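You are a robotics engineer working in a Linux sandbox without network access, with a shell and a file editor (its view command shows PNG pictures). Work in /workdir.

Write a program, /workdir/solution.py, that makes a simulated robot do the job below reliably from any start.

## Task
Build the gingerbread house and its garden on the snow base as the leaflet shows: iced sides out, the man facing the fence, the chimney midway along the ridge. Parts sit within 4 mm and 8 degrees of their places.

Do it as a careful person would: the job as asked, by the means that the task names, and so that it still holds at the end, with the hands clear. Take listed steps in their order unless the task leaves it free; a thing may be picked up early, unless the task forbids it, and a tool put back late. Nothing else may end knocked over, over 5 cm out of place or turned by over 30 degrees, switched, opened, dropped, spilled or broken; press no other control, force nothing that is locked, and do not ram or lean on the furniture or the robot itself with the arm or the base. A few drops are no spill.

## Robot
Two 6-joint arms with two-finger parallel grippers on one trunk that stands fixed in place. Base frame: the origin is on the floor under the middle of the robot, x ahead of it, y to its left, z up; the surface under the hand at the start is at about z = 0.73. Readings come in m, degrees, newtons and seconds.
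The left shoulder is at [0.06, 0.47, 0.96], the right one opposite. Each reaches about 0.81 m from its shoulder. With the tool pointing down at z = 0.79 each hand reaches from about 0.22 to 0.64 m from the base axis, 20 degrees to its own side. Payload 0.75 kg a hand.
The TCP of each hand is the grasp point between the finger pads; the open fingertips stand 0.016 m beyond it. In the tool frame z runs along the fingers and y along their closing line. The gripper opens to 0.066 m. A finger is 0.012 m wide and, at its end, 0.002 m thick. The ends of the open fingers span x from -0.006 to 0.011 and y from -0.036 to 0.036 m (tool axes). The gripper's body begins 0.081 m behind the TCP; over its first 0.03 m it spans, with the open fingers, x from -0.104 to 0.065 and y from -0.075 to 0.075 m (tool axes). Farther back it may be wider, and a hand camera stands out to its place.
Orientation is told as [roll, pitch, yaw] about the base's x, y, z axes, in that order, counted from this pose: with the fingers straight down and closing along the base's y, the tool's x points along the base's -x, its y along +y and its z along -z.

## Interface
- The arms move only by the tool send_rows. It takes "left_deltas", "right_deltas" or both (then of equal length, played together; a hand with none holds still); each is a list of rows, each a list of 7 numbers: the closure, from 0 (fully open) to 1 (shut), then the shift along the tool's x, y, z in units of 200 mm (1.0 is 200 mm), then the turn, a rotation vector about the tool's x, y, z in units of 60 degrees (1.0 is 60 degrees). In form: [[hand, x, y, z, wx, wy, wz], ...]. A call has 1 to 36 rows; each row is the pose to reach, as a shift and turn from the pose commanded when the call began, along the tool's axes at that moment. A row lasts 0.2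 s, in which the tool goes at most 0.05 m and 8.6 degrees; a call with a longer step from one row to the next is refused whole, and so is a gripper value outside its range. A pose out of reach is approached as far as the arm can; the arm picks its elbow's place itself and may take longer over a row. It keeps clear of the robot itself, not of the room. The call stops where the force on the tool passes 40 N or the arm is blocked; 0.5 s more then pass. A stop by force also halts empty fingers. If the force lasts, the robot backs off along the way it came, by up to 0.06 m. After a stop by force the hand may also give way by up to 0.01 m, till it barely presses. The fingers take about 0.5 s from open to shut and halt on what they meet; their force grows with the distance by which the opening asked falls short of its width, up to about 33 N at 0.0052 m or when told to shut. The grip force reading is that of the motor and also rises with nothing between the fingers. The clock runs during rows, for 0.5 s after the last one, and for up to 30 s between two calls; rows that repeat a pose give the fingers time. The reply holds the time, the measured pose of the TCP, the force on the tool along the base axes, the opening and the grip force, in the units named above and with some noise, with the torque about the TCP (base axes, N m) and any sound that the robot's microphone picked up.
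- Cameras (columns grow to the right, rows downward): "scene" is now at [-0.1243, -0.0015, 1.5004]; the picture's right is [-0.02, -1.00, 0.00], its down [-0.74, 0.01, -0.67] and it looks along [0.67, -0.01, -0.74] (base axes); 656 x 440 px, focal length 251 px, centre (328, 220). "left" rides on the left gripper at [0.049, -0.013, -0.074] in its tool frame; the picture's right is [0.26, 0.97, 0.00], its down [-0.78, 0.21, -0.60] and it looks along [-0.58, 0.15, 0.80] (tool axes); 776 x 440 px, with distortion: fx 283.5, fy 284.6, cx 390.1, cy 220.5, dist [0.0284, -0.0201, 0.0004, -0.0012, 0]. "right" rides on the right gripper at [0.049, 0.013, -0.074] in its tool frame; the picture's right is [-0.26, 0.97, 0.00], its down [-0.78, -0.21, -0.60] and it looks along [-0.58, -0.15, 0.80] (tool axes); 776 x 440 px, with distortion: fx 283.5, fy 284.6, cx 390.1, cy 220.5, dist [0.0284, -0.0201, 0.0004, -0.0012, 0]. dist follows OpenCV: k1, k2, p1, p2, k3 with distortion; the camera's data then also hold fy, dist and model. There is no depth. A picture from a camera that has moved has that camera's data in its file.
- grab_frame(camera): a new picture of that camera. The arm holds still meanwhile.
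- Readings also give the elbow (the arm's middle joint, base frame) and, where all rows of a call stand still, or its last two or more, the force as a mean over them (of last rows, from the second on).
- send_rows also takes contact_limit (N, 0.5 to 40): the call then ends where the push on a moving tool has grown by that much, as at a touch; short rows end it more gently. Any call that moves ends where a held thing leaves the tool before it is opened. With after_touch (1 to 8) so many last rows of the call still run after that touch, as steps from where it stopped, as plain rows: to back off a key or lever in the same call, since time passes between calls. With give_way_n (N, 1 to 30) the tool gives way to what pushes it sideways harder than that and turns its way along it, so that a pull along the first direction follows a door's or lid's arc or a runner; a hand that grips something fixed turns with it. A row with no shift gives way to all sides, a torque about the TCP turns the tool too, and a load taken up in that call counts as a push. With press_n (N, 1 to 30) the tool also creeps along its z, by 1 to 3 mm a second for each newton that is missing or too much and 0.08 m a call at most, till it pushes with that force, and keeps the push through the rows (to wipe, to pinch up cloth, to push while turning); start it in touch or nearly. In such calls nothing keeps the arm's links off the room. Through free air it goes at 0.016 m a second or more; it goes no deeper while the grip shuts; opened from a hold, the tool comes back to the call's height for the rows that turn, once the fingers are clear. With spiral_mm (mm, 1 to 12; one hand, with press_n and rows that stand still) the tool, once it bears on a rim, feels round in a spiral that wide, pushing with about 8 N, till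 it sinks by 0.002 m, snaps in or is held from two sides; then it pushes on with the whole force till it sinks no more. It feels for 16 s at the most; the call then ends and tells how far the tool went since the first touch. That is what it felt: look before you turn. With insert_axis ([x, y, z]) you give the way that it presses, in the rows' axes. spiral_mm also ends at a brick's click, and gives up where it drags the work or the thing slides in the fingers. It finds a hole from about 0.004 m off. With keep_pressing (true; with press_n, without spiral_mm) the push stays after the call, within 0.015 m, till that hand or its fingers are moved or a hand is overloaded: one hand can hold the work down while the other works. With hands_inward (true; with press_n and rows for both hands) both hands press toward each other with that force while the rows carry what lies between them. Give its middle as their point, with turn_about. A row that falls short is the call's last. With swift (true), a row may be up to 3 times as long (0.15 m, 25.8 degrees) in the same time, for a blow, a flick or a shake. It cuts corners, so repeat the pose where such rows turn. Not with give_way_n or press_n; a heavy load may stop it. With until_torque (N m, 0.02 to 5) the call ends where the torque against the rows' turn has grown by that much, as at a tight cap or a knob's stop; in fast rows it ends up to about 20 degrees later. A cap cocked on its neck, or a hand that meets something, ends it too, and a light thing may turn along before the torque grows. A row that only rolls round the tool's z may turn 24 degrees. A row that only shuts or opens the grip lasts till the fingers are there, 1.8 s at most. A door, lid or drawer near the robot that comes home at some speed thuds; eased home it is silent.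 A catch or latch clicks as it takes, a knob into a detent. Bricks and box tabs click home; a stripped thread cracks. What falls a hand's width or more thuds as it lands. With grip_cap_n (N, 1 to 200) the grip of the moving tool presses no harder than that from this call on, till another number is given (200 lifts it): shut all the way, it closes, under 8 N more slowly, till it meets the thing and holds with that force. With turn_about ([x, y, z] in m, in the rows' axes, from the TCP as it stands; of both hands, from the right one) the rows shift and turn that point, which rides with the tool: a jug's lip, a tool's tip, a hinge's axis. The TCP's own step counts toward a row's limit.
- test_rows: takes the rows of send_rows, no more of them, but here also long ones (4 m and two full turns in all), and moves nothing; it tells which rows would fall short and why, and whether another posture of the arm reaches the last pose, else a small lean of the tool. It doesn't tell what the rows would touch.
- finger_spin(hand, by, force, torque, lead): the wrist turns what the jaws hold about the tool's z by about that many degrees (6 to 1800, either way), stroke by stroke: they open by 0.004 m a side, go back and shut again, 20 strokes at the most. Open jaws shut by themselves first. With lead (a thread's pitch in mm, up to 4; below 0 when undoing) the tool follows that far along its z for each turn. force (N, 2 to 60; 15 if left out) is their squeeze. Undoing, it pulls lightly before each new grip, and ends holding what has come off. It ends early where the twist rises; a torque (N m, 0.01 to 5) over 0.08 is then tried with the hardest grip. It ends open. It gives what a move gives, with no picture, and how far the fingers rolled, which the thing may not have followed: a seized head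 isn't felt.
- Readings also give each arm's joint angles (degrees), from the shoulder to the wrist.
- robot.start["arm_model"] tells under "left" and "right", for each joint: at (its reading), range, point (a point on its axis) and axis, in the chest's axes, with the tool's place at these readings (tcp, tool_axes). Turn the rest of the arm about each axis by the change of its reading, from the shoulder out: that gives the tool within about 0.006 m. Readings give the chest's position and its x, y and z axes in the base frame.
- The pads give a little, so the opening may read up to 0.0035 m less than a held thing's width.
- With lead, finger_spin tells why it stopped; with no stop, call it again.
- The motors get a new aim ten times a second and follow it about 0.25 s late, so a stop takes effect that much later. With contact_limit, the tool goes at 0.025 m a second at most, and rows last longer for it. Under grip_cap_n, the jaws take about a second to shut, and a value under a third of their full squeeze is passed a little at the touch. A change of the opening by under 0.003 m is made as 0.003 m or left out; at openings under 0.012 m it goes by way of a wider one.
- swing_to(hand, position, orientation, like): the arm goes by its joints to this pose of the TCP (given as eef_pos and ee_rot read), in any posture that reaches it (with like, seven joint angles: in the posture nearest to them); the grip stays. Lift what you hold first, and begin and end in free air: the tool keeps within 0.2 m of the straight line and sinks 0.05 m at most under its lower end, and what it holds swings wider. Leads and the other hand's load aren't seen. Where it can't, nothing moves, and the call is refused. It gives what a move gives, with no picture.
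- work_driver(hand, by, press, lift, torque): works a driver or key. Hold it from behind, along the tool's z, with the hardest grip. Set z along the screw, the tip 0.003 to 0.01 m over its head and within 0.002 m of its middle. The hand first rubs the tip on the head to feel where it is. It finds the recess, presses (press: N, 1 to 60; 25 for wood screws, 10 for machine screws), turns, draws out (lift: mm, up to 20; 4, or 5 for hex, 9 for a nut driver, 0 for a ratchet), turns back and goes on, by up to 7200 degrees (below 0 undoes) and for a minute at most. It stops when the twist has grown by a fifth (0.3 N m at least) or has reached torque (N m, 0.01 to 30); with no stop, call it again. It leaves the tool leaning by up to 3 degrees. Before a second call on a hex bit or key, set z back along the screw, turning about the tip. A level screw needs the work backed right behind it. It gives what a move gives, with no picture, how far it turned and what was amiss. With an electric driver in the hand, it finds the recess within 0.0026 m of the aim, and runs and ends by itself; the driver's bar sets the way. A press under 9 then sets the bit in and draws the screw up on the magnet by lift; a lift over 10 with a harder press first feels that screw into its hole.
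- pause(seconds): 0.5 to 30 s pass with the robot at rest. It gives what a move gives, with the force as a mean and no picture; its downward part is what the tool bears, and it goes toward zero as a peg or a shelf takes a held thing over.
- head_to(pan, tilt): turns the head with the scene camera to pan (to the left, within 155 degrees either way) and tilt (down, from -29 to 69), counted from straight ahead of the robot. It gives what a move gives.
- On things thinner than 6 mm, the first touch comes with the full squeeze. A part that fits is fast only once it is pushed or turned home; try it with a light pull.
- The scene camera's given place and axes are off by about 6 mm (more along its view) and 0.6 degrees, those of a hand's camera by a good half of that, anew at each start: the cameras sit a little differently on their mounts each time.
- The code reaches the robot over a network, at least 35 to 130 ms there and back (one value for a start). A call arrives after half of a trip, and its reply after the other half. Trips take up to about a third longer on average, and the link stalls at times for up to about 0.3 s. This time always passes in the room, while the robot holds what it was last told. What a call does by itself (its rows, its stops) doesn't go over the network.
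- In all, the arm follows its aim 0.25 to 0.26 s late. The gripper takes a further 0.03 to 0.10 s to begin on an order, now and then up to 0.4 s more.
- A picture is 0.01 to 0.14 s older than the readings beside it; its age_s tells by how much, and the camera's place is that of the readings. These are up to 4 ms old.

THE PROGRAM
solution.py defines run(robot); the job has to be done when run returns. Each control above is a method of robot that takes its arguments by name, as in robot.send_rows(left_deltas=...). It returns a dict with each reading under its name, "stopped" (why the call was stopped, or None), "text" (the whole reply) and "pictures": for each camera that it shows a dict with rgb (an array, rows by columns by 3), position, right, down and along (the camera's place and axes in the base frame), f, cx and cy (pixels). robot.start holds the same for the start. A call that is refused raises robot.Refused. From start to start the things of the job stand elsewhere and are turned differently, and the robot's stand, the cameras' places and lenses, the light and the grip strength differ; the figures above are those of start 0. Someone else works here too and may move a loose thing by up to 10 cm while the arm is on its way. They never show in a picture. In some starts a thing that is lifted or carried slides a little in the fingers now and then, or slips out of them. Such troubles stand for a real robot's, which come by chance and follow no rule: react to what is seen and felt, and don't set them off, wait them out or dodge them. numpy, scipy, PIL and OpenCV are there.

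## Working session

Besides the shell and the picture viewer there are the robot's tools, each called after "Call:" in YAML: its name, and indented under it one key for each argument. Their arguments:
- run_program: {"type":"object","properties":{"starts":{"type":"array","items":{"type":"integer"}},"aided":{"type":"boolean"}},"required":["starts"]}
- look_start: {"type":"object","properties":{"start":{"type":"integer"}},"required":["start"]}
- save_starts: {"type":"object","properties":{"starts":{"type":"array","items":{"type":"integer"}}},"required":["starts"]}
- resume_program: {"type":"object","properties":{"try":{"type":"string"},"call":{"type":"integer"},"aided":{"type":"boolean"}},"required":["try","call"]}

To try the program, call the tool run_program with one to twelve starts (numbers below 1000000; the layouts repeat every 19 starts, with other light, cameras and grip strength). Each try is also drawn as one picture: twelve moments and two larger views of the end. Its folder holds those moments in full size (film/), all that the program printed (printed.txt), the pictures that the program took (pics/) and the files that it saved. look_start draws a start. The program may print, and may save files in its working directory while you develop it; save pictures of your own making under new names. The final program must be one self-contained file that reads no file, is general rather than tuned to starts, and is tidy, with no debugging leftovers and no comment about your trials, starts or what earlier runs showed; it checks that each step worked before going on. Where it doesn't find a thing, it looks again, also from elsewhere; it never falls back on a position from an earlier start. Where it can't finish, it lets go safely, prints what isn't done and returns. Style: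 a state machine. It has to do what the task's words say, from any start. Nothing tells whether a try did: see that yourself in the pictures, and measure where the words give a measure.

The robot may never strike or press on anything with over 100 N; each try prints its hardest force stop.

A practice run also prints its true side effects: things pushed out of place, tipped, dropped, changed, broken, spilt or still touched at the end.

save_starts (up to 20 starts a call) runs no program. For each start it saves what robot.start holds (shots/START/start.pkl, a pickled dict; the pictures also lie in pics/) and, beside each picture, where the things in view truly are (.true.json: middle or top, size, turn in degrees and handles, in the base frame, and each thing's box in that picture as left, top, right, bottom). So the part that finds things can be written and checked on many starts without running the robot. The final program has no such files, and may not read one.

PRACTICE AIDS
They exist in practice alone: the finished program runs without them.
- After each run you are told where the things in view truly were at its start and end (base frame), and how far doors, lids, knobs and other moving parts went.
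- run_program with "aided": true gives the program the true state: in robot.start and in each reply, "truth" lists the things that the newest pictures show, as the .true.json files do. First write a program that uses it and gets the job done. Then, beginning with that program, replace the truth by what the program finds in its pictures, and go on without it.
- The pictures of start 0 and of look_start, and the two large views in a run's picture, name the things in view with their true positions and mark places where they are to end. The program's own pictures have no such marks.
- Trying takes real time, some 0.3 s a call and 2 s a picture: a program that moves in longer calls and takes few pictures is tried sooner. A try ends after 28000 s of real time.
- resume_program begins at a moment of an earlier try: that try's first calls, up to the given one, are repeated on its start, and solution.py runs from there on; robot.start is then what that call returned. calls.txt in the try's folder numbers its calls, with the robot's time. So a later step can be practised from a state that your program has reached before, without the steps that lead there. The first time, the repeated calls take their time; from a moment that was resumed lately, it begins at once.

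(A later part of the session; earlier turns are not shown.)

```bash
cd /workdir && ls && wc -l src/* && cat build.sh && cat src/a_geometry.py src/b_shapes.py
```

```text
build.sh
dev.py
dump.py
exp
mont.py
old
pics
runs
shots
show.py
solution.py
src
start0
sub.py
tmp
tr.py
   155 src/a_geometry.py
   317 src/b_shapes.py
   308 src/c_vision.py
    91 src/d_belief.py
   204 src/e_world.py
   167 src/f_motion.py
   523 src/g_planning.py
   308 src/h_builder.py
   125 src/z_dev.py
  2198 total
#!/bin/sh
# build.sh [final] [extra file]
cd /workdir
if [ "$1" = final ]; then cat src/[a-y]_*.py > solution.py; else cat src/[a-z]_*.py $1 > solution.py; fi
python3 -c "import solution"
"""Builds the gingerbread house and its garden on the snow base.

Lengths are in millimetres and poses are 4x4 matrices. A twist is a shift followed by a
rotation vector, in the axes of the frame that it moves.
"""
from itertools import product
from types import SimpleNamespace

import cv2
import numpy as np
from scipy.spatial import ConvexHull
from scipy.spatial.transform import Rotation

# ---------------------------------------------------------------- geometry

X, Y, Z = np.eye(3)
HANDS = ("left", "right")


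def pose(rotation=np.eye(3), position=(0, 0, 0)):
    m = np.eye(4)
    m[:3, :3], m[:3, 3] = rotation, position
    return m


def shift(x=0.0, y=0.0, z=0.0):
    return pose(position=(x, y, z))


def spin(vector):
    return cv2.Rodrigues(np.array(vector, float))[0]


def turn(axis, degrees):
    return pose(spin(np.radians(degrees) * np.asarray(axis, float)))


def turn_about(point, axis, degrees):
    return shift(*point) @ turn(axis, degrees) @ shift(*-np.asarray(point, float))


def inverse(m):
    return pose(m[:3, :3].T, -m[:3, :3].T @ m[:3, 3])


def carry(m, points):
    return np.asarray(points, float) @ m[:3, :3].T + m[:3, 3]


def from_twist(twist):
    return pose(spin(twist[3:]), twist[:3])


def to_twist(m):
    return np.r_[m[:3, 3], Rotation.from_matrix(m[:3, :3]).as_rotvec()]


def adjoint(m):
    out = np.kron(np.eye(2), m[:3, :3])
    out[:3, 3:] = np.cross(m[:3, 3], m[:3, :3].T).T
    return out


def blend(a, b, share):
    return a @ from_twist(share * to_twist(inverse(a) @ b))


def gap(a, b):
    """Distance and angle (degrees) between two poses."""
    twist = to_twist(inverse(a) @ b)
    return np.linalg.norm(twist[:3]), np.degrees(np.linalg.norm(twist[3:]))


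def heading(m):
    return np.degrees(np.arctan2(m[1, 0], m[0, 0]))


def wrap(degrees):
    return (degrees + 180) % 360 - 180


def unit(vectors):
    return vectors / np.maximum(np.linalg.norm(vectors, axis=-1, keepdims=True), 1e-9)


def spread(shifts, turns):
    """Covariance of a twist from standard deviations in millimetres and degrees."""
    return np.diag(np.r_[np.broadcast_to(shifts, 3), np.radians(np.broadcast_to(turns, 3))] ** 2)


def about(place, doubt):
    """A twist's covariance that is given about a point or in a frame, in the outer frame."""
    change = adjoint(shift(*place) if np.ndim(place) == 1 else place)
    return change @ doubt @ change.T


# ---------------------------------------------------------------- the arms' kinematics

SHOULDER = {"left": np.array([60.0, 470, 960]), "right": np.array([60.0, -470, 960])}
JOINT_SIGNS = {"left": np.array([-1, 1, 1, -1, 1, -1]), "right": np.ones(6)}
UPPER_ARM, FOREARM, WRIST_TO_TCP = np.array([59.55, 0, 300]), 300.0, 199.7
JOINT_LOW = np.radians([-120, -100, 22, -165, 14, -170])
JOINT_HIGH = np.radians([120, 68, 165, 165, 122, 170])
FINGERS_DOWN = np.diag([-1.0, 1, -1])
FULL_OPENING = 66.0


def chain(hand, q):
    """The tool's pose, and a point on and the direction of each joint's axis."""
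    frames = [spin(Z * q[0])]
    for axis, angle in zip((Y, Y, Z, Y, Z), q[1:]):
        frames.append(frames[-1] @ spin(axis * angle))
    elbow = SHOULDER[hand] + frames[1] @ UPPER_ARM
    wrist = elbow + frames[2][:, 2] * FOREARM
    points = np.array([SHOULDER[hand]] * 2 + [elbow] + [wrist] * 3)
    axes = np.array([frame[:, k] for frame, k in zip(frames, (2, 1, 1, 2, 1, 2))])
    return pose(frames[5], wrist + frames[5][:, 2] * WRIST_TO_TCP), points, axes


def forward(hand, q):
    return chain(hand, q)[0]


def joint_twists(hand, q):
    """The twist of the tool, in the room's axes, for a unit turn of each joint."""
    _, points, axes = chain(hand, q)
    return np.r_[np.cross(points, axes).T, axes.T]


def backward(hand, tool):
    """The joint angles for a pose of the tool, or None beyond the arm's length."""
    wrist = tool[:3, 3] - tool[:3, 2] * WRIST_TO_TCP - SHOULDER[hand]
    upper, kink = np.linalg.norm(UPPER_ARM), np.arctan2(UPPER_ARM[0], UPPER_ARM[2])
    cosine = (wrist @ wrist - upper ** 2 - FOREARM ** 2) / (2 * upper * FOREARM)
    if abs(cosine) > 1:
        return None
    bend, waist = np.arccos(cosine), np.arctan2(wrist[1], wrist[0])
    lift = (np.arctan2(np.hypot(*wrist[:2]), wrist[2]) - kink
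            - np.arctan2(FOREARM * np.sin(bend), upper + FOREARM * cosine))
    rest = (spin(Z * waist) @ spin(Y * (lift + bend + kink))).T @ tool[:3, :3]
    return np.array([waist, lift, bend + kink, np.arctan2(rest[1, 2], rest[0, 2]),
                     np.arccos(np.clip(rest[2, 2], -1, 1)), np.arctan2(rest[2, 1], -rest[2, 0])])


def joint_margin(q):
    """Degrees left to the nearest end of a joint's working range."""
    return -np.inf if q is None else np.degrees(min((q - JOINT_LOW).min(), (JOINT_HIGH - q).min()))


def camera_mount(hand):
    s = 1 if hand == "left" else -1
    axes = [[0.256 * s, -0.776, -0.5764], [0.9667, 0.2056 * s, 0.1527 * s], [0, -0.5963, 0.8028]]
    return pose(Rotation.from_matrix(axes).as_matrix(), (48.5, -12.8 * s, -73.9))


# ---------------------------------------------------------------- shapes

WOOD, MAT, WHITE, SHADE, SLOT, BROWN, GREEN, RED, PINK, YELLOW, BLACK = range(11)
PALETTE = np.array([(145, 120, 85), (85, 92, 100), (165, 165, 162), (115, 115, 113), (60, 58, 58),
                    (115, 68, 42), (48, 92, 46), (130, 25, 32), (150, 105, 122), (170, 130, 35),
                    (28, 28, 28)], np.float32)


def rectangle(x, y, width, height):
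    return np.array([(-1, -1), (1, -1), (1, 1), (-1, 1)]) * (width / 2, height / 2) + (x, y)


def arc(x, y, radius, first, last, count=9):
    angles = np.radians(np.linspace(first, last, count))
    return np.c_[np.cos(angles), np.sin(angles)] * radius + (x, y)


def disc(x, y, radius, count=16):
    return arc(x, y, radius, 0, 360, count + 1)[:-1]


def stroke(line, width):
    line = np.array(line, float)
    side = unit(np.gradient(line, axis=0)) @ [[0, 1], [-1, 0]] * width / 2
    return np.r_[line + side, (line - side)[::-1]]


def mirrored(*pieces):
    """An outline from its right half, given from the bottom to the top."""
    half = np.vstack(pieces)
    return np.r_[half, (half * (-1, 1))[half[:, 0] > 1e-6][::-1]]


def along_ring(ring, step):
    """Evenly spaced points and tangents along a closed outline."""
    points, tangents = [], []
    for a, b in zip(ring, np.roll(ring, -1, axis=0)):
        count = max(1, round(np.linalg.norm(b - a) / step))
        points += [a + (b - a) * (k + 0.5) / count for k in range(count)]
        tangents += [(b - a) / count] * count
    return np.array(points), np.array(tangents)


def lifted(points, height):
    return np.c_[points, np.full(len(points), height)]


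class Slab:
    """An outline with holes, extruded along z, with coloured marks on its upper face."""

    def __init__(self, outline, low, high, colour, holes=(), marks=(), both_faces=False,
                 flank=None, step=2.0):
        rings = [np.array(ring, float) for ring in (outline, *holes)]
        self.low, self.high, self.grain = low, high, step / 8
        self.corners = np.vstack(rings)
        self.sides = np.vstack([np.roll(ring, -1, axis=0) - ring for ring in rings])
        self.flanks = np.full(len(self.corners), colour if flank is None else SLOT)
        self.flanks[:len(rings[0])] = colour if flank is None else flank
        self.box = np.array([[*self.corners.min(0), low], [*self.corners.max(0), high]])
        blank = np.full(self.cell(self.box[1, :2])[::-1] + 3, -1, np.int16)
        voids = [(-1, hole) for hole in holes]
        self.upper = self.painted(blank, [(colour, outline), *marks, *voids])
        self.lower = self.upper if both_faces else self.painted(blank, [(colour, outline), *voids])
        self.lines = []
        for ring in rings:
            self.add_line(ring, step, (low, high), False)
        for _, ring in marks:
            self.add_line(np.array(ring, float), step, (low, high)[not both_faces:], True)
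        before = np.vstack([ring - np.roll(ring, 1, axis=0) for ring in rings])
        self.joints = np.stack([before, self.sides])
        self.levels = np.linspace(low, high, 2 * max(2, round((high - low) / step)) + 1)[1::2]

    def cell(self, points):
        return np.rint((points - self.box[0, :2]) / self.grain).astype(int) + 1

    def painted(self, blank, shapes):
        paint = blank.copy()
        for colour, ring in shapes:
            cells = (np.array(ring) - self.box[0, :2]) / self.grain + 1
            cv2.fillPoly(paint, [np.rint(cells * 16).astype(np.int32)], int(colour), shift=4)
        return paint

    def add_line(self, ring, step, heights, is_mark):
        points, tangents = along_ring(ring, step)
        self.lines += [(lifted(points, h), lifted(tangents, 0), is_mark) for h in heights]

    def edges(self, eye):
        """Points and tangents of the edges that may show from the eye."""
        found = []
        for points, tangents, is_mark in self.lines:
            steep = np.abs(unit(eye - points)[:, 2]) > (0.3 if is_mark else -1)
            found.append((points[steep], tangents[steep]))
        sight = self.corners - eye[:2]
        facing = self.joints[..., 0] * sight[:, 1] - self.joints[..., 1] * sight[:, 0]
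        rims = self.corners[facing[0] * facing[1] < 0]
        rise = np.tile(Z * (self.high - self.low) / len(self.levels), (len(rims), 1))
        found += [(lifted(rims, level), rise) for level in self.levels]
        return [np.vstack(column) for column in zip(*found)]

    def colour_at(self, paint, points):
        cells = np.clip(self.cell(points), 0, np.array(paint.shape[::-1]) - 1)
        return paint[cells[:, 1], cells[:, 0]]

    def hit(self, eye, rays):
        """How far along each ray the slab is met (or infinity), and its colour there."""
        depth, colour = np.full(len(rays), np.inf), np.zeros(len(rays), int)
        ends = (self.box - eye)[:, None] / np.where(np.abs(rays) < 1e-9, 1e-9, rays)
        enter, leave = ends.min(0), ends.max(0)
        near = np.flatnonzero((enter.max(1) <= leave.min(1)) & (leave.min(1) > 0))
        if len(near):
            flat, first, last = rays[near, :2], enter[near, 2], leave[near, 2]
            face = self.colour_at(self.upper if eye[2] > self.low else self.lower,
                                  eye[:2] + flat * np.clip(first, -1e5, 1e5)[:, None])
            on_face = (face >= 0) & (first > 0)
            offset, sides = self.corners - eye[:2], self.sides
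            slant = flat[:, :1] * sides[:, 1] - flat[:, 1:] * sides[:, 0] + 1e-12
            reach = (offset[:, 0] * sides[:, 1] - offset[:, 1] * sides[:, 0]) / slant
            share = (offset[:, 0] * flat[:, 1:] - offset[:, 1] * flat[:, :1]) / slant
            reach[(share < 0) | (share > 1) | (reach < np.maximum(first, 0)[:, None])
                  | (reach > last[:, None])] = np.inf
            depth[near] = np.where(on_face, first, reach.min(1))
            colour[near] = np.where(on_face, face, self.flanks[reach.argmin(1)])
        return depth, colour

    def cloud(self, step):
        """Points along the rims."""
        rim = np.vstack([corner + side * share for corner, side in zip(self.corners, self.sides)
                         for share in np.arange(0, 1, step / np.linalg.norm(side))])
        return np.vstack([lifted(rim, self.low), lifted(rim, self.high)]
                         + [lifted(self.corners, level) for level in self.levels[1::3]])


class Ball:
    def __init__(self, radius, colour):
        self.radius, self.colour = radius, colour

    def edges(self, eye):
        toward, sine = unit(eye), self.radius / np.linalg.norm(eye)
        axes = np.linalg.svd(toward[None])[2][1:]
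        points, tangents = along_ring(disc(0, 0, self.radius * np.sqrt(1 - sine ** 2), 48), 9)
        return points @ axes + toward * self.radius * sine, tangents @ axes

    def hit(self, eye, rays):
        square = (rays ** 2).sum(1)
        middle = -(rays @ eye) / square
        half = middle ** 2 - (eye @ eye - self.radius ** 2) / square
        depth = np.where((half > 0) & (middle > 0), middle - np.sqrt(np.abs(half)), np.inf)
        return depth, np.full(len(rays), self.colour)

    def cloud(self, step):
        grid = np.mgrid[-2:3, -2:3, -2:3].reshape(3, -1).T
        return unit(grid[np.abs(grid).max(1) == 2]) * self.radius


class Hull:
    """A convex solid. Seen by a camera, it is a piece of a gripper."""

    def __init__(self, points):
        hull = ConvexHull(np.array(points, float))
        self.corners = hull.points[hull.vertices]
        self.planes = np.unique(hull.equations.round(4), axis=0)
        ends = hull.points[hull.simplices]
        along = [ends + share * (np.roll(ends, 1, axis=1) - ends) for share in (0, 0.25, 0.5, 0.75)]
        self.skin = hull.points if len(points) > 30 else np.unique(np.reshape(along, (-1, 3)).round(1), axis=0)

    def hit(self, eye, rays):
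        slope = rays @ self.planes[:, :3].T + 1e-12
        reach = -(self.planes[:, :3] @ eye + self.planes[:, 3]) / slope
        enter = np.where(slope < 0, reach, -np.inf).max(1)
        leave = np.where(slope > 0, reach, np.inf).min(1)
        return np.where((enter < leave) & (enter > 0), enter, np.inf), np.full(len(rays), BLACK)

    def distance(self, points):
        return (points @ self.planes[:, :3].T + self.planes[:, 3]).max(1)


def section(z, xs, ys):
    return [(x, y, z) for x in xs for y in ys]


def block(xs, ys, zs):
    return Hull(section(zs[0], xs, ys) + section(zs[1], xs, ys))


def finger(side):
    cuts = [section(z, xs, side * np.array(ys)) for z, xs, ys in (
        (16, (-1.5, 8.9), (0.1, 0.9)), (-25, (-15.5, 16.6), (3.5, 19.6)),
        (-42, (-27, 29), (4.9, 27)), (-58, (-27, 29), (6, 27)), (-80, (-20, 20), (8, 27)))]
    return [Hull(cuts[0] + cuts[1]), Hull(sum(cuts[1:], []))]


class FingerTip(Hull):
    """A finger's end with its three sharp edges, by which a hand's camera is calibrated."""

    def __init__(self, side, opening):
        near = np.array([8.86, side * (opening / 2 + 0.2), 16])
        far = np.array([-1.51, side * (opening / 2 + 0.07), 16])
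        outer, inner = np.array([0.187, side * 0.469, -1]), np.array([-0.334, side * 0.085, -1])
        super().__init__([near, far, near + 50 * outer, far + 50 * inner, near + (9, side * 4.3, -50)])
        runs = ((near, outer, range(3, 25)), (far, inner, range(2, 36)), (near, (far - near) / 10, range(2, 9)))
        self.points = np.array([start + k * way for start, way, steps in runs for k in steps])
        self.tangents = np.array([way for _, way, steps in runs for _ in steps])

    def edges(self, eye):
        return self.points, self.tangents


FINGERS = {side: finger(side) for side in (-1, 1)}
PALM = [block((-22, 20), (-76, 76), (-105, -76)), block((-38, 30), (-30, 30), (-140, -80)),
        block((20, 68), (-36, 36), (-105, -68)), block((-120, -38), (-25, 25), (-142, -88)),
        block((-36, 36), (-36, 36), (-235, -140))]
ARM = [block((-32, 32), (-32, 32), (-200, 20)), block((-28, 28), (-54, 54), (-330, -190))]
PLATFORM = [block((-100, 180), (-600, 600), (700, 836))]

# A plate's x runs across it, its y up and its z out of the iced face.


def plate(outline, colour=BROWN, **details):
    return [Slab(outline, -3, 3, colour, **details)]


def tab(half):
    return [(half - 2, -11), (half, -7), (half, 0)]


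def wall_shape():
    outline = mirrored(tab(26), [(56, 0), (56, 66), (46.2, 66), (44.2, 62), (44.2, 33), (35.8, 33),
                                 (35.8, 62), (33.8, 66)])
    marks = [(WHITE, disc(x, 8.7, 2, 8)) for x in range(-30, 31, 10)]
    for x in (-16, 16):
        marks.append((WHITE, rectangle(x, 34, 20, 24)))
        marks += [(YELLOW, rectangle(x + a, 34 + b, 7, 9)) for a in (-4.5, 4.5) for b in (-5.5, 5.5)]
    return plate(outline, marks=marks)


def gable_shape(front):
    down, out = np.array([1, -1]) / np.sqrt(2), np.array([1, 1]) / np.sqrt(2)
    peg = [(0, 118) + a * down + b * out
           for a, b in ((57, 0), (57, 6), (55, 10), (39, 10), (37, 6), (37, 0))]
    door = [arc(0, 31, 14, 90, 0, 7), [(14, 0)]] if front else []
    outline = mirrored(*door, [(38.8, 0), (40.8, 4), (40.8, 33), (49.2, 33), (49.2, 4), (51.2, 0),
                               (60, 0), (60, 58)], peg, [(0, 118)])
    marks = [(WHITE, stroke([(s * 35.5, 75), (0, 110)], 2.6)) for s in (-1, 1)]
    if front:
        marks.append((WHITE, stroke(np.vstack([(17.3, 3), arc(0, 31, 17.3, 0, 180, 13), (-17.3, 3)]), 2.4)))
        marks.append((RED, mirrored([(0, 64.3), (3, 68)], arc(5.5, 78, 5.6, -40, 140, 7), [(0, 79.5)])))
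        marks += [(GREEN, disc(x, y, 3.2, 8)) for x in (-28, 28) for y in (11, 25, 39, 53)]
    else:
        marks += [(WHITE, disc(0, 72, 13, 24)), (YELLOW, disc(0, 72, 11, 24)),
                  (WHITE, rectangle(0, 72, 24, 2.2)), (WHITE, rectangle(0, 72, 2.2, 24))]
    return plate(outline, marks=marks, both_faces=not front)


def roof_shape():
    holes = [rectangle(x, 45, 8.4, 21.6) for x in (-40, 40)]
    marks = [(RED, disc(x, 76, 3.5, 10)) for x in (-48, -34, 34, 48)]
    for row in range(4):
        marks += [(WHITE, stroke(arc(x, 66 - 16 * row, 9, 180, 360), 2))
                  for x in (range(-45, 46, 18) if row % 2 else range(-36, 37, 18))]
    return plate(rectangle(0, 46, 116, 92), holes=holes, marks=marks)


def tree_shape(forked):
    tiers = [(28, 0), (28, 3), (17.5, 21), (21.5, 21), (11.5, 40), (15, 40)]
    marks = [(WHITE, disc(s * x, y, 2.2, 8)) for s in (-1, 1) for x, y in ((18, 7), (12, 27), (9, 45))]
    if forked:
        outline = mirrored(tab(14), tiers, [(8, 55), (6, 55), (4.2, 51), (4.2, 28)])
    else:
        outline = mirrored([(4.2, 28.5), (4.2, 4), (6.2, 0)], tiers, [(0, 72)])
        marks.append((YELLOW, disc(0, 58, 3, 10)))
    return plate(outline, GREEN, marks=marks, both_faces=True)


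def man_shape():
    outline = mirrored(tab(9), [(14, 0), (14, 8), (9, 17), (9, 27)], arc(14.5, 32, 5, -90, 90, 5),
                       [(7, 37)], arc(0, 46.5, 9.5, -50, 90, 8))
    marks = [(WHITE, rectangle(x, 32, 2, 8)) for x in (-14, 14)]
    marks += [(RED, disc(0, y, 2.2, 8)) for y in (23.5, 32)]
    marks += [(WHITE, disc(x, 50, 1.5, 8)) for x in (-3.5, 3.5)]
    marks.append((WHITE, stroke(arc(0, 46.8, 5.2, 205, 335, 6), 1.7)))
    return plate(outline, marks=marks)


def fence_shape():
    outline = mirrored(tab(22), [(32.5, 0)], [(32.5 - 6.5 * k, (26, 33)[k % 2]) for k in range(6)])
    marks = [(WHITE, rectangle(x, 16.2, 3.3, 25.5)) for x in range(-26, 27, 13)]
    return plate(outline, marks=marks + [(WHITE, rectangle(0, 16, 61, 3.3))])


def chimney_shape():
    joints = [(0, 39.7, 30, 3.6), (0, 30.8, 30, 1.8), (0, 21.8, 30, 1.8), (0, 26, 1.8, 9),
              (-8, 35, 1.8, 9), (8, 35, 1.8, 9)]
    return [Slab(mirrored([(0, 13), (13, 0), (16, 0), (16, 42)]), -12, 12, BROWN,
                 marks=[(WHITE, rectangle(*joint)) for joint in joints], both_faces=True)]


def lollipop_shape():
    """Its origin is the middle of the ball and its stick runs along -z."""
    return [Ball(11, RED), Slab(disc(0, 0, 11.5, 32), -3, 3, WHITE), Slab(disc(0, 0, 2), -58, -10, WHITE)]


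def base_shape():
    outline = mirrored(arc(123, -97, 15, -90, 0, 6), arc(123, 97, 15, 0, 90, 6))
    holes, marks = [rectangle(-36, -52, 19.6, 8)], []
    for s in (-1, 1):
        holes += [rectangle(s * 45, 35, 8, 53.6), rectangle(s * 102, -40, 29.6, 8),
                  rectangle(s * 56, -95, 45.6, 8), disc(s * 108, 70, 2.7, 8)]
        marks += [(RED, disc(s * 108, 70, 8)), (WHITE, disc(s * 108, 70, 4))]
    marks += [(PINK, disc(2 * (-1) ** k, -22 - 19 * k, 7)) for k in range(5)]
    return [Slab(outline, -12, 0, WHITE, holes, marks, flank=SHADE, step=2.5),
            Slab(outline, -16, -12, RED, step=4)]


def rack_shape(length, width, slots):
    return [Slab(rectangle(0, 0, length, width), -14, 0, WHITE, slots, flank=SHADE, step=3)]
```

```bash
cd /workdir && cat src/c_vision.py src/d_belief.py
```

```text
# ---------------------------------------------------------------- vision

LOG_OFFSET = 12.0
EDGE_NOISE, SHAPE_NOISE = 0.3, 0.2  # pixels and millimetres
TONE_MIX = np.array([[0.2, 0.3, 0.1], [1, -1, 0], [0, 0.7, -0.7]], np.float32)


def tone(rgb):
    """Brightness, redness and yellowness on a log scale: differences don't depend on the light."""
    return np.log(rgb + LOG_OFFSET) @ TONE_MIX.T


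TONES = tone(PALETTE)


class View:
    """A picture with its lens."""

    def __init__(self, picture):
        self.rgb = np.asarray(picture["rgb"], np.float32)
        self.size = np.array(self.rgb.shape[1::-1])
        self.focal = np.array([picture["f"], picture.get("fy", picture["f"])])
        self.centre = np.array([picture["cx"], picture["cy"]])
        self.lens = np.array(picture.get("dist", np.zeros(5)), float)
        axes = np.array([picture["right"], picture["down"], picture["along"]]).T
        self.stated = pose(Rotation.from_matrix(axes).as_matrix(), np.array(picture["position"]) * 1000)
        self.tones, self.slopes = tone(self.rgb), {}

    def pixels(self, points):
        x, y = np.moveaxis(points[..., :2] / np.maximum(points[..., 2:], 1e-3), -1, 0)
        k1, k2, p1, p2, k3 = self.lens
        r2 = np.minimum(x * x + y * y, 3.0)
        scale = 1 + r2 * (k1 + r2 * (k2 + r2 * k3))
        bent = (x * scale + 2 * p1 * x * y + p2 * (r2 + 2 * x * x),
                y * scale + 2 * p2 * x * y + p1 * (r2 + 2 * y * y))
        return np.stack(bent, -1) * self.focal + self.centre

    def rays(self, pixels):
        rays = lifted((pixels - self.centre) / self.focal, 1)
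        for _ in range(4):
            rays[:, :2] += (pixels - self.pixels(rays)) / self.focal
        return rays

    def inside(self, pixels, margin=5):
        return ((pixels > margin) & (pixels < self.size - 1 - margin)).all(-1)

    def sample(self, pixels):
        pixels = pixels.astype(np.float32)
        return cv2.remap(self.rgb, pixels[..., 0], pixels[..., 1], cv2.INTER_CUBIC,
                         borderMode=cv2.BORDER_REPLICATE).clip(0, 255)

    def slope(self, blur):
        """Gradients of the tones, scaled so that a step reads as its height."""
        if blur not in self.slopes:
            soft = cv2.GaussianBlur(self.tones, (0, 0), blur) * np.float32(np.hypot(blur, 1) * 2.5 / 8)
            both = np.dstack([cv2.Sobel(soft, cv2.CV_32F, *order) for order in ((1, 0), (0, 1))])
            both[[0, -1]] = both[:, [0, -1]] = 0
            self.slopes[blur] = both.reshape(-1, 6)
        return self.slopes[blur]


def cast(rays, solids):
    """Depth, colour and solid's index along each ray; solids are (pose in the camera, pieces)."""
    depth, colour, index = np.full(len(rays), np.inf), np.full(len(rays), WOOD), np.full(len(rays), -1)
    for k, (place, pieces) in enumerate(solids):
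        eye, local = inverse(place)[:3, 3], rays @ place[:3, :3]
        for piece in pieces:
            reach, paint = piece.hit(eye, local)
            nearer = reach < depth
            depth[nearer], colour[nearer], index[nearer] = reach[nearer], paint[nearer], k
    return depth, colour, index


class Outline:
    """The edges of one thing that a view should show, with the colours on either side."""

    def __init__(self, view, place, pieces, others, limit=450):
        self.view = view
        found = [piece.edges(inverse(place)[:3, 3]) for piece in pieces]
        self.points, self.tangents = (np.vstack(column) for column in zip(*found))
        seen = carry(place, self.points)
        pixels, _, length = self.project(place)
        self.keep((seen[:, 2] > 20) & (np.abs(seen[:, :2]).max(1) < 1.7 * seen[:, 2])
                  & view.inside(pixels) & (length > 0.15))
        stride = max(1, len(self.points) / limit / 2)
        self.keep(np.arange(0, len(self.points) - 0.5, stride).astype(int))
        pixels, normals, length = self.project(place)
        offsets = np.array([0, -0.9, 0.9, -2.6, 2.6])[:, None, None]
        rays = view.rays((pixels + offsets * normals).reshape(-1, 2))
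        depth, colour, index = (a.reshape(5, -1) for a in cast(rays, [(place, pieces)] + others))
        contrast, own = TONES[colour[2]] - TONES[colour[1]], np.where(index[1] == 0, 0, 1)
        shown = (depth[0] > carry(place, self.points)[:, 2] - 1.0) & (index[1:3] == 0).any(0)
        shown &= (np.linalg.norm(contrast, axis=1) > 0.15) & ~((colour == BLACK) & (index > 0)).any(0)
        plain = (colour[1] == colour[3]) & (colour[2] == colour[4])
        self.keep(shown)
        self.contrast, self.side = contrast[shown], own[shown]
        self.colour = colour[1 + own, np.arange(len(own))][shown]
        self.weight = (np.minimum(length * stride / 10, 1) * np.where(plain, 1, 0.35))[shown]
        self.noise = np.hypot(EDGE_NOISE, SHAPE_NOISE * view.focal[0] / carry(place, self.points)[:, 2])

    def keep(self, chosen):
        self.points, self.tangents = self.points[chosen], self.tangents[chosen]

    def project(self, place):
        pixels = self.view.pixels(carry(place, self.points))
        along = (self.view.pixels(carry(place, self.points + self.tangents * 0.01)) - pixels) * 100
        return pixels, unit(along) @ [[0, 1], [-1, 0]], np.linalg.norm(along, axis=1)

    def motion(self, place):
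        """How each point's pixel moves with a twist of the thing."""
        steps = np.diag([0.01] * 3 + [1e-4] * 3)
        still = self.view.pixels(carry(place, self.points))
        return np.stack([(self.view.pixels(carry(place @ from_twist(step), self.points)) - still)
                         / step.sum() for step in steps], -1)

    def information(self, place):
        """What seeing all these edges would tell about the thing's twist."""
        slope = np.einsum("pi,pij->pj", self.project(place)[1], self.motion(place))
        return (slope.T * self.weight / self.noise ** 2) @ slope

    def search(self, place, prior, rng):
        """The twist within the prior that best lays the edges on the picture's."""
        few = np.linspace(0, len(self.points) - 1, min(len(self.points), 160)).astype(int)
        pixels, normals, _ = (a[few] for a in self.project(place))
        motion, contrast, weight = self.motion(place)[few], self.contrast[few], self.weight[few]
        wanted = contrast / np.maximum((contrast ** 2).sum(1, keepdims=True), 0.05)
        wanted = (normals[:, :, None] * wanted[:, None]).reshape(-1, 6).astype(np.float32)
        root, flat = np.linalg.cholesky(prior), motion.reshape(-1, 6)
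        sway = np.linalg.svd(flat @ root, compute_uv=False) / np.sqrt(len(few))
        if sway[0] < 0.8:
            return np.zeros(6)
        extent = np.linalg.norm(pixels.std(0))
        blurs = [b for b in (5, 3, 1.8) if b < min(sway[0] / 2.5, extent / 7)] + [1, 1]
        count = int(np.clip(60 * np.prod(np.maximum(sway / blurs[0], 1)), 400, 12000))
        guesses = np.r_[np.zeros((1, 6)), rng.normal(size=(count, 6)) * 1.2]
        stiffness = (flat @ root).T @ (flat @ root) / len(few)
        for k, blur in enumerate(blurs + [0.6]):
            if k:
                jitter = np.linalg.cholesky(np.linalg.inv(2 * np.eye(6) + stiffness * 2.5 / blur ** 2))
                guesses = np.r_[guesses, np.repeat(guesses, 20, 0)
                                + rng.normal(size=(20 * len(guesses), 6)) @ jitter.T]
            moved = (guesses @ (flat @ root).T).reshape(len(guesses), -1, 2) + pixels
            cells = np.clip(np.rint(moved), 0, self.view.size - 1).astype(np.int32)
            slopes = self.view.slope(max(blur, 1))[cells[..., 1] * self.view.size[0] + cells[..., 0]]
            score = np.einsum("gpc,pc->gp", slopes, wanted).clip(-0.3, 0.8) @ weight / weight.sum()
            score -= 0.004 * (guesses ** 2).sum(1)
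            guesses = guesses[np.argsort(-score)[:48 >> k // 2]]
        return root @ guesses[0]

    def measure(self, place, span):
        """How far along its normal each edge is seen, and whether it looks as it should."""
        pixels, normals, _ = self.project(place)
        steps = np.arange(-span - 2, span + 2.01, 0.5)
        profile = self.view.sample(pixels[:, None] + steps[:, None] * normals[:, None])
        direction = unit(self.contrast)
        mix = direction @ TONE_MIX / (profile.mean(1) + LOG_OFFSET)
        level = np.einsum("psc,pc->ps", profile, mix)
        rise = (level[:, 4:] + level[:, 3:-1] - level[:, 1:-3] - level[:, :-4])[:, 1:-1]
        peaks = (rise[:, 1:-1] >= rise[:, :-2]) & (rise[:, 1:-1] > rise[:, 2:])
        favour = np.exp(-0.7 * (steps[4:-4] / span) ** 2)
        at, rows = (np.where(peaks, rise[:, 1:-1], 0) * favour).argmax(1), np.arange(len(pixels))
        before, top, after = (rise[rows, at + k] for k in range(3))
        offset = steps[at + 4] + 0.25 * (before - after) / np.minimum(before - 2 * top + after, -1e-6)
        sides = tone(np.stack([profile[rows, at + 1], profile[rows, at + 7]]))
        step = ((sides[1] - sides[0]) * direction).sum(1)
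        tint = np.abs(sides[self.side, rows, 1] - TONES[self.colour, 1])
        good = (peaks[rows, at] & (step > np.clip(0.25 * np.linalg.norm(self.contrast, axis=1), 0.05, 0.2))
                & (tint < 0.3 + 0.5 * np.abs(TONES[self.colour, 1])) & self.view.inside(pixels, 2))
        return offset, normals, good


class Match:
    """The pose of a thing in a camera's frame, fitted to the picture's edges.

    Its evidence is above zero where the picture speaks for the thing's being there, and below
    zero where it speaks against it.
    """

    def __init__(self, view, expected, prior, pieces, others, rng):
        self.place, self.prior, self.covariance = expected, prior, prior
        self.quality = self.evidence = self.surprise = 0.0
        self.outline = Outline(view, expected, pieces, others)
        self.expected_support = self.outline.weight.sum()
        if len(self.outline.points) < 8:
            return
        self.place = expected @ from_twist(self.outline.search(expected, prior, rng))
        stiffness = np.linalg.inv(prior)
        for spans in ((3.5, 2.5), (2, 1.5)):
            outline = self.outline = Outline(view, self.place, pieces, others)
            if len(outline.points) < 8:
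                return
            for span in spans:
                offset, normals, good = outline.measure(self.place, span)
                slope = np.einsum("pi,pij->pj", normals, outline.motion(self.place))
                away, step = to_twist(inverse(expected) @ self.place), np.zeros(6)
                for scale in np.array([1, 0.6, 0.4, 0.3, 0.3]) * span:
                    miss = offset - slope @ step
                    trust = 1 / (1 + miss ** 2 / (scale ** 2 + outline.noise ** 2)) ** 2
                    weight = outline.weight * good * trust / outline.noise ** 2
                    information = (slope.T * weight) @ slope + stiffness
                    step = np.linalg.solve(information, (slope.T * weight) @ offset - stiffness @ away)
                self.place = self.place @ from_twist(step)
        self.fitting = good & (np.abs(offset - slope @ step) < 0.5 + 1.2 * outline.noise)
        self.covariance, extent = np.linalg.inv(information), outline.weight.sum()
        self.quality = outline.weight @ self.fitting / extent
        self.surprise = np.sqrt((away + step) @ stiffness @ (away + step))
        freedom = np.linalg.slogdet(prior @ information)[1]
        self.evidence = 3 * extent / (1 + extent / 50) * (self.quality - 0.35) - self.surprise ** 2 / 2 - freedom / 4

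    def settled(self):
        """Whether a wider search could not do better."""
        return self.expected_support < 3 or self.quality > 0.72 and self.surprise < 3


class Clues:
    """Where a picture shows colours that the known things don't account for."""

    def __init__(self, view, camera, solids):
        self.view, self.camera, self.solids = view, camera, solids
        pixels = np.stack(np.meshgrid(*(np.arange(1, size, 3) for size in view.size)), -1)
        depth, colour, _ = cast(view.rays(pixels.reshape(-1, 2)), solids)
        self.depth, colour = (cv2.resize(a.reshape(pixels.shape[:2]).astype(np.float32), view.size.tolist(),
                                         interpolation=cv2.INTER_NEAREST) for a in (depth, colour))
        colour, tones = colour.astype(int), cv2.GaussianBlur(view.tones, (0, 0), 0.7)
        neutral = np.isin(colour, (WHITE, MAT, WOOD)) & np.isfinite(self.depth)
        tones -= np.median((tones - TONES[colour])[neutral], axis=0) if neutral.any() else 0
        misfit = np.minimum(np.linalg.norm((tones - TONES[:, None, None]) * np.float32((0.6, 1, 1)), axis=-1), 0.7)
        misfit[WHITE] = misfit[[WHITE, SHADE]].min(0)
        near = [cv2.dilate(np.uint8(colour == k), np.ones((7, 7))) > 0 for k in range(len(PALETTE))]
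        self.gain = np.clip(np.where(near, misfit, np.inf).min(0) - misfit, -0.2, 0.25)
        self.gain[:, near[BLACK] | np.isinf(self.depth)] = 0

    def blobs(self, colour, least):
        """The area (mm^2) and middle in the room of each stray patch of a colour."""
        mask = cv2.morphologyEx(np.uint8(self.gain[colour] > 0.1), cv2.MORPH_OPEN, np.ones((3, 3)))
        count, labels = cv2.connectedComponents(cv2.dilate(mask, np.ones((9, 9))))
        found = []
        for label in range(1, count):
            rows, columns = np.nonzero((labels == label) & (mask > 0))
            ray, depth = self.view.rays(np.c_[columns, rows].mean(0)[None])[0], np.median(self.depth[rows, columns])
            area = len(rows) * (depth / self.view.focal[0]) ** 2 / np.linalg.norm(ray)
            found.append((area, carry(self.camera, ray * (depth - 10))))
        return [blob for blob in found if blob[0] > least]

    def score(self, points, colours, blur):
        """How much better than the known things coloured points explain the picture."""
        seen = carry(inverse(self.camera), points)
        column, row = np.moveaxis(np.clip(self.view.pixels(seen) + 0.5, 0, self.view.size - 1).astype(int), -1, 0)
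        gain = np.array([cv2.blur(layer, (blur, blur)) for layer in self.gain])
        gain[:, [0, -1]] = gain[:, :, [0, -1]] = 0
        return (gain[colours, row, column] * (seen[..., 2] < self.depth[row, column] + 6)).mean(-1)


class Sketch:
    """What a shape shows from every side, as coloured points; it finds the shape in any pose."""

    def __init__(self, pieces, middle, radius, own_colour):
        k = np.arange(150)
        height = (2 * k + 1) / len(k) - 1
        self.sides = np.c_[np.sqrt(1 - height ** 2)[:, None] * np.c_[np.cos(2.4 * k), np.sin(2.4 * k)], height]
        grid = np.mgrid[-1:1:70j, -1:1:70j].reshape(2, -1).T * radius
        points, colours, areas = [], [], []
        for side in self.sides:
            eye = middle + 2000 * side
            rays = grid @ np.linalg.svd(side[None])[2][1:] - 2000 * side
            depth, colour, _ = cast(rays, [(shift(*-eye), pieces)])
            hits = np.flatnonzero(np.isfinite(depth))
            areas.append(len(hits) * (radius / 35) ** 2)
            hits = hits[np.linspace(0, len(hits) - 1, 130).astype(int)]
            points.append(eye + rays[hits] * depth[hits, None])
            colours.append(colour[hits])
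        self.points, self.colours, self.areas = np.array(points), np.array(colours), np.array(areas)
        self.anchor, self.radius = self.points[self.colours == own_colour].mean(0), radius
        self.points -= self.anchor

    def score(self, clues, floor, turns, places, blur):
        total = 0
        for clue in clues:
            side = (np.einsum("ni,nij->nj", clue.camera[:3, 3] - places, turns) @ self.sides.T).argmax(1)
            points = self.points[side] @ turns.transpose(0, 2, 1) + places[:, None]
            sunk = np.clip(floor(points) - points[..., 2] - 2, 0, 8).mean(1)
            total += (clue.score(points, self.colours[side], blur) - sunk / 20) * self.areas[side]
        return total

    def guesses(self, clues, floor, near, rng, count=12000):
        """The likeliest distinct poses in the room, for a shape whose colour was seen near a point."""
        turns = Rotation.random(count, random_state=rng)
        level = turns.as_quat() * np.where(rng.random((count, 1)) < 0.5, (0.1, 0.1, 1, 1), (1, 1, 0.1, 0.1))
        turns = np.r_[turns.as_matrix()[::2], Rotation.from_quat(level).as_matrix()[1::2]]
        places = near + np.outer(rng.uniform(-10, 70, count) * rng.random(count), unit(clues[0].camera[:3, 3] - near))
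        places += rng.normal(size=(count, 3)) * self.radius / 12
        best = np.argsort(-self.score(clues, floor, turns, places, 9))[:50]
        turns, places = turns[best], places[best]
        for size, blur in ((1, 7), (1, 5), (0.7, 5), (0.7, 3), (0.5, 3), (0.5, 3), (0.3, 1), (0.2, 1), (0.15, 1)):
            steps = rng.normal(size=(len(turns), 60, 6)) * size * (rng.random((len(turns), 60, 6)) < 0.6)
            steps[:, 0] = 0
            tried = Rotation.from_rotvec(steps[..., 3:].reshape(-1, 3) * 0.2).as_matrix() @ np.repeat(turns, 60, 0)
            moved = (places[:, None] + steps[..., :3] * 5).reshape(-1, 3)
            scores = self.score(clues, floor, tried, moved, blur)
            best = scores.reshape(-1, 60).argmax(1) + 60 * np.arange(len(turns))
            turns, places = tried[best], moved[best]
        found = []
        for k in np.argsort(-scores[best]):
            guess = pose(turns[k], places[k]) @ shift(*-self.anchor)
            if all(np.abs(guess - other)[:3, 2:].dot((30, 1)).max() > 8 for other in found):
                found.append(guess)
        return found[:5]

# ---------------------------------------------------------------- what is believed to be where

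class Belief:
    """One Kalman filter over the errors of the arms, the cameras and all things' places."""

    def __init__(self):
        self.frames, self.covariance = [], np.zeros((0, 0))

    def enrol(self, frame):
        self.frames.append(frame)
        self.covariance = np.pad(self.covariance, (0, 6))
        return slice(len(self.covariance) - 6, len(self.covariance))

    def loosen(self, frame, noise, memory=1.0):
        self.covariance[frame.rows] *= memory
        self.covariance[:, frame.rows] *= memory
        self.covariance[frame.rows, frame.rows] += noise

    def link(self, observer, frame):
        """How all errors twist a frame, in its own axes, as the observer sees it."""
        return adjoint(inverse(frame.world())) @ (frame.influence() - observer.influence())

    def doubt(self, observer, frame):
        link = self.link(observer, frame)
        return link @ self.covariance @ link.T + spread(0.1, 0.04)

    def absorb(self, observer, frame, place, prior, posterior):
        """Takes in that the frame's place was refined from the prior to the posterior."""
        gain = self.covariance @ self.link(observer, frame).T @ np.linalg.inv(prior)
        for _ in range(3):
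            errors = gain @ to_twist(inverse(inverse(observer.world()) @ frame.world()) @ place)
            for other in self.frames:
                other.correct(errors[other.rows])
        self.covariance -= gain @ (prior - posterior) @ gain.T
        self.covariance = (self.covariance + self.covariance.T) / 2


class Frame:
    """A pose that rides on a parent frame (or on the room) and is known within some spread."""

    def __init__(self, belief, parent, local, doubt):
        self.belief, self.rows = belief, belief.enrol(self)
        self.settle(parent, local, doubt)

    def settle(self, parent, local, doubt, pivot=np.eye(4)):
        self.parent, self.local = parent, local
        self.belief.loosen(self, about(pivot, doubt), memory=0.0)

    def world(self):
        return self.local if self.parent is None else self.parent.world() @ self.local

    def twists(self):
        return adjoint(self.world())

    def influence(self):
        out = np.zeros((6, len(self.belief.covariance))) if self.parent is None else self.parent.influence()
        out[:, self.rows] = self.twists()
        return out

    def correct(self, error):
        self.local = self.local @ from_twist(error)


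class Joints(Frame):
    """An arm's end, by its joint readings and their unknown offsets."""

    def __init__(self, belief, hand):
        super().__init__(belief, None, np.eye(4), np.diag(np.radians([1.2, 2, 2.2, 2, 2.2, 2]) ** 2))
        self.hand, self.read, self.offset = hand, np.zeros(6), np.zeros(6)

    def world(self):
        return forward(self.hand, self.read + self.offset)

    def twists(self):
        return joint_twists(self.hand, self.read + self.offset)

    def correct(self, error):
        self.offset = self.offset + error


class Thing(Frame):
    def __init__(self, belief, name, pieces, parent, local, doubt):
        super().__init__(belief, parent, local, doubt)
        self.name, self.pieces, self.located = name, pieces, True
        self.hull = Hull(np.vstack([piece.cloud(5.0) for piece in pieces]))
        self.middle = (self.hull.skin.min(0) + self.hull.skin.max(0)) / 2

    def centre(self):
        return carry(self.world(), self.middle)
```

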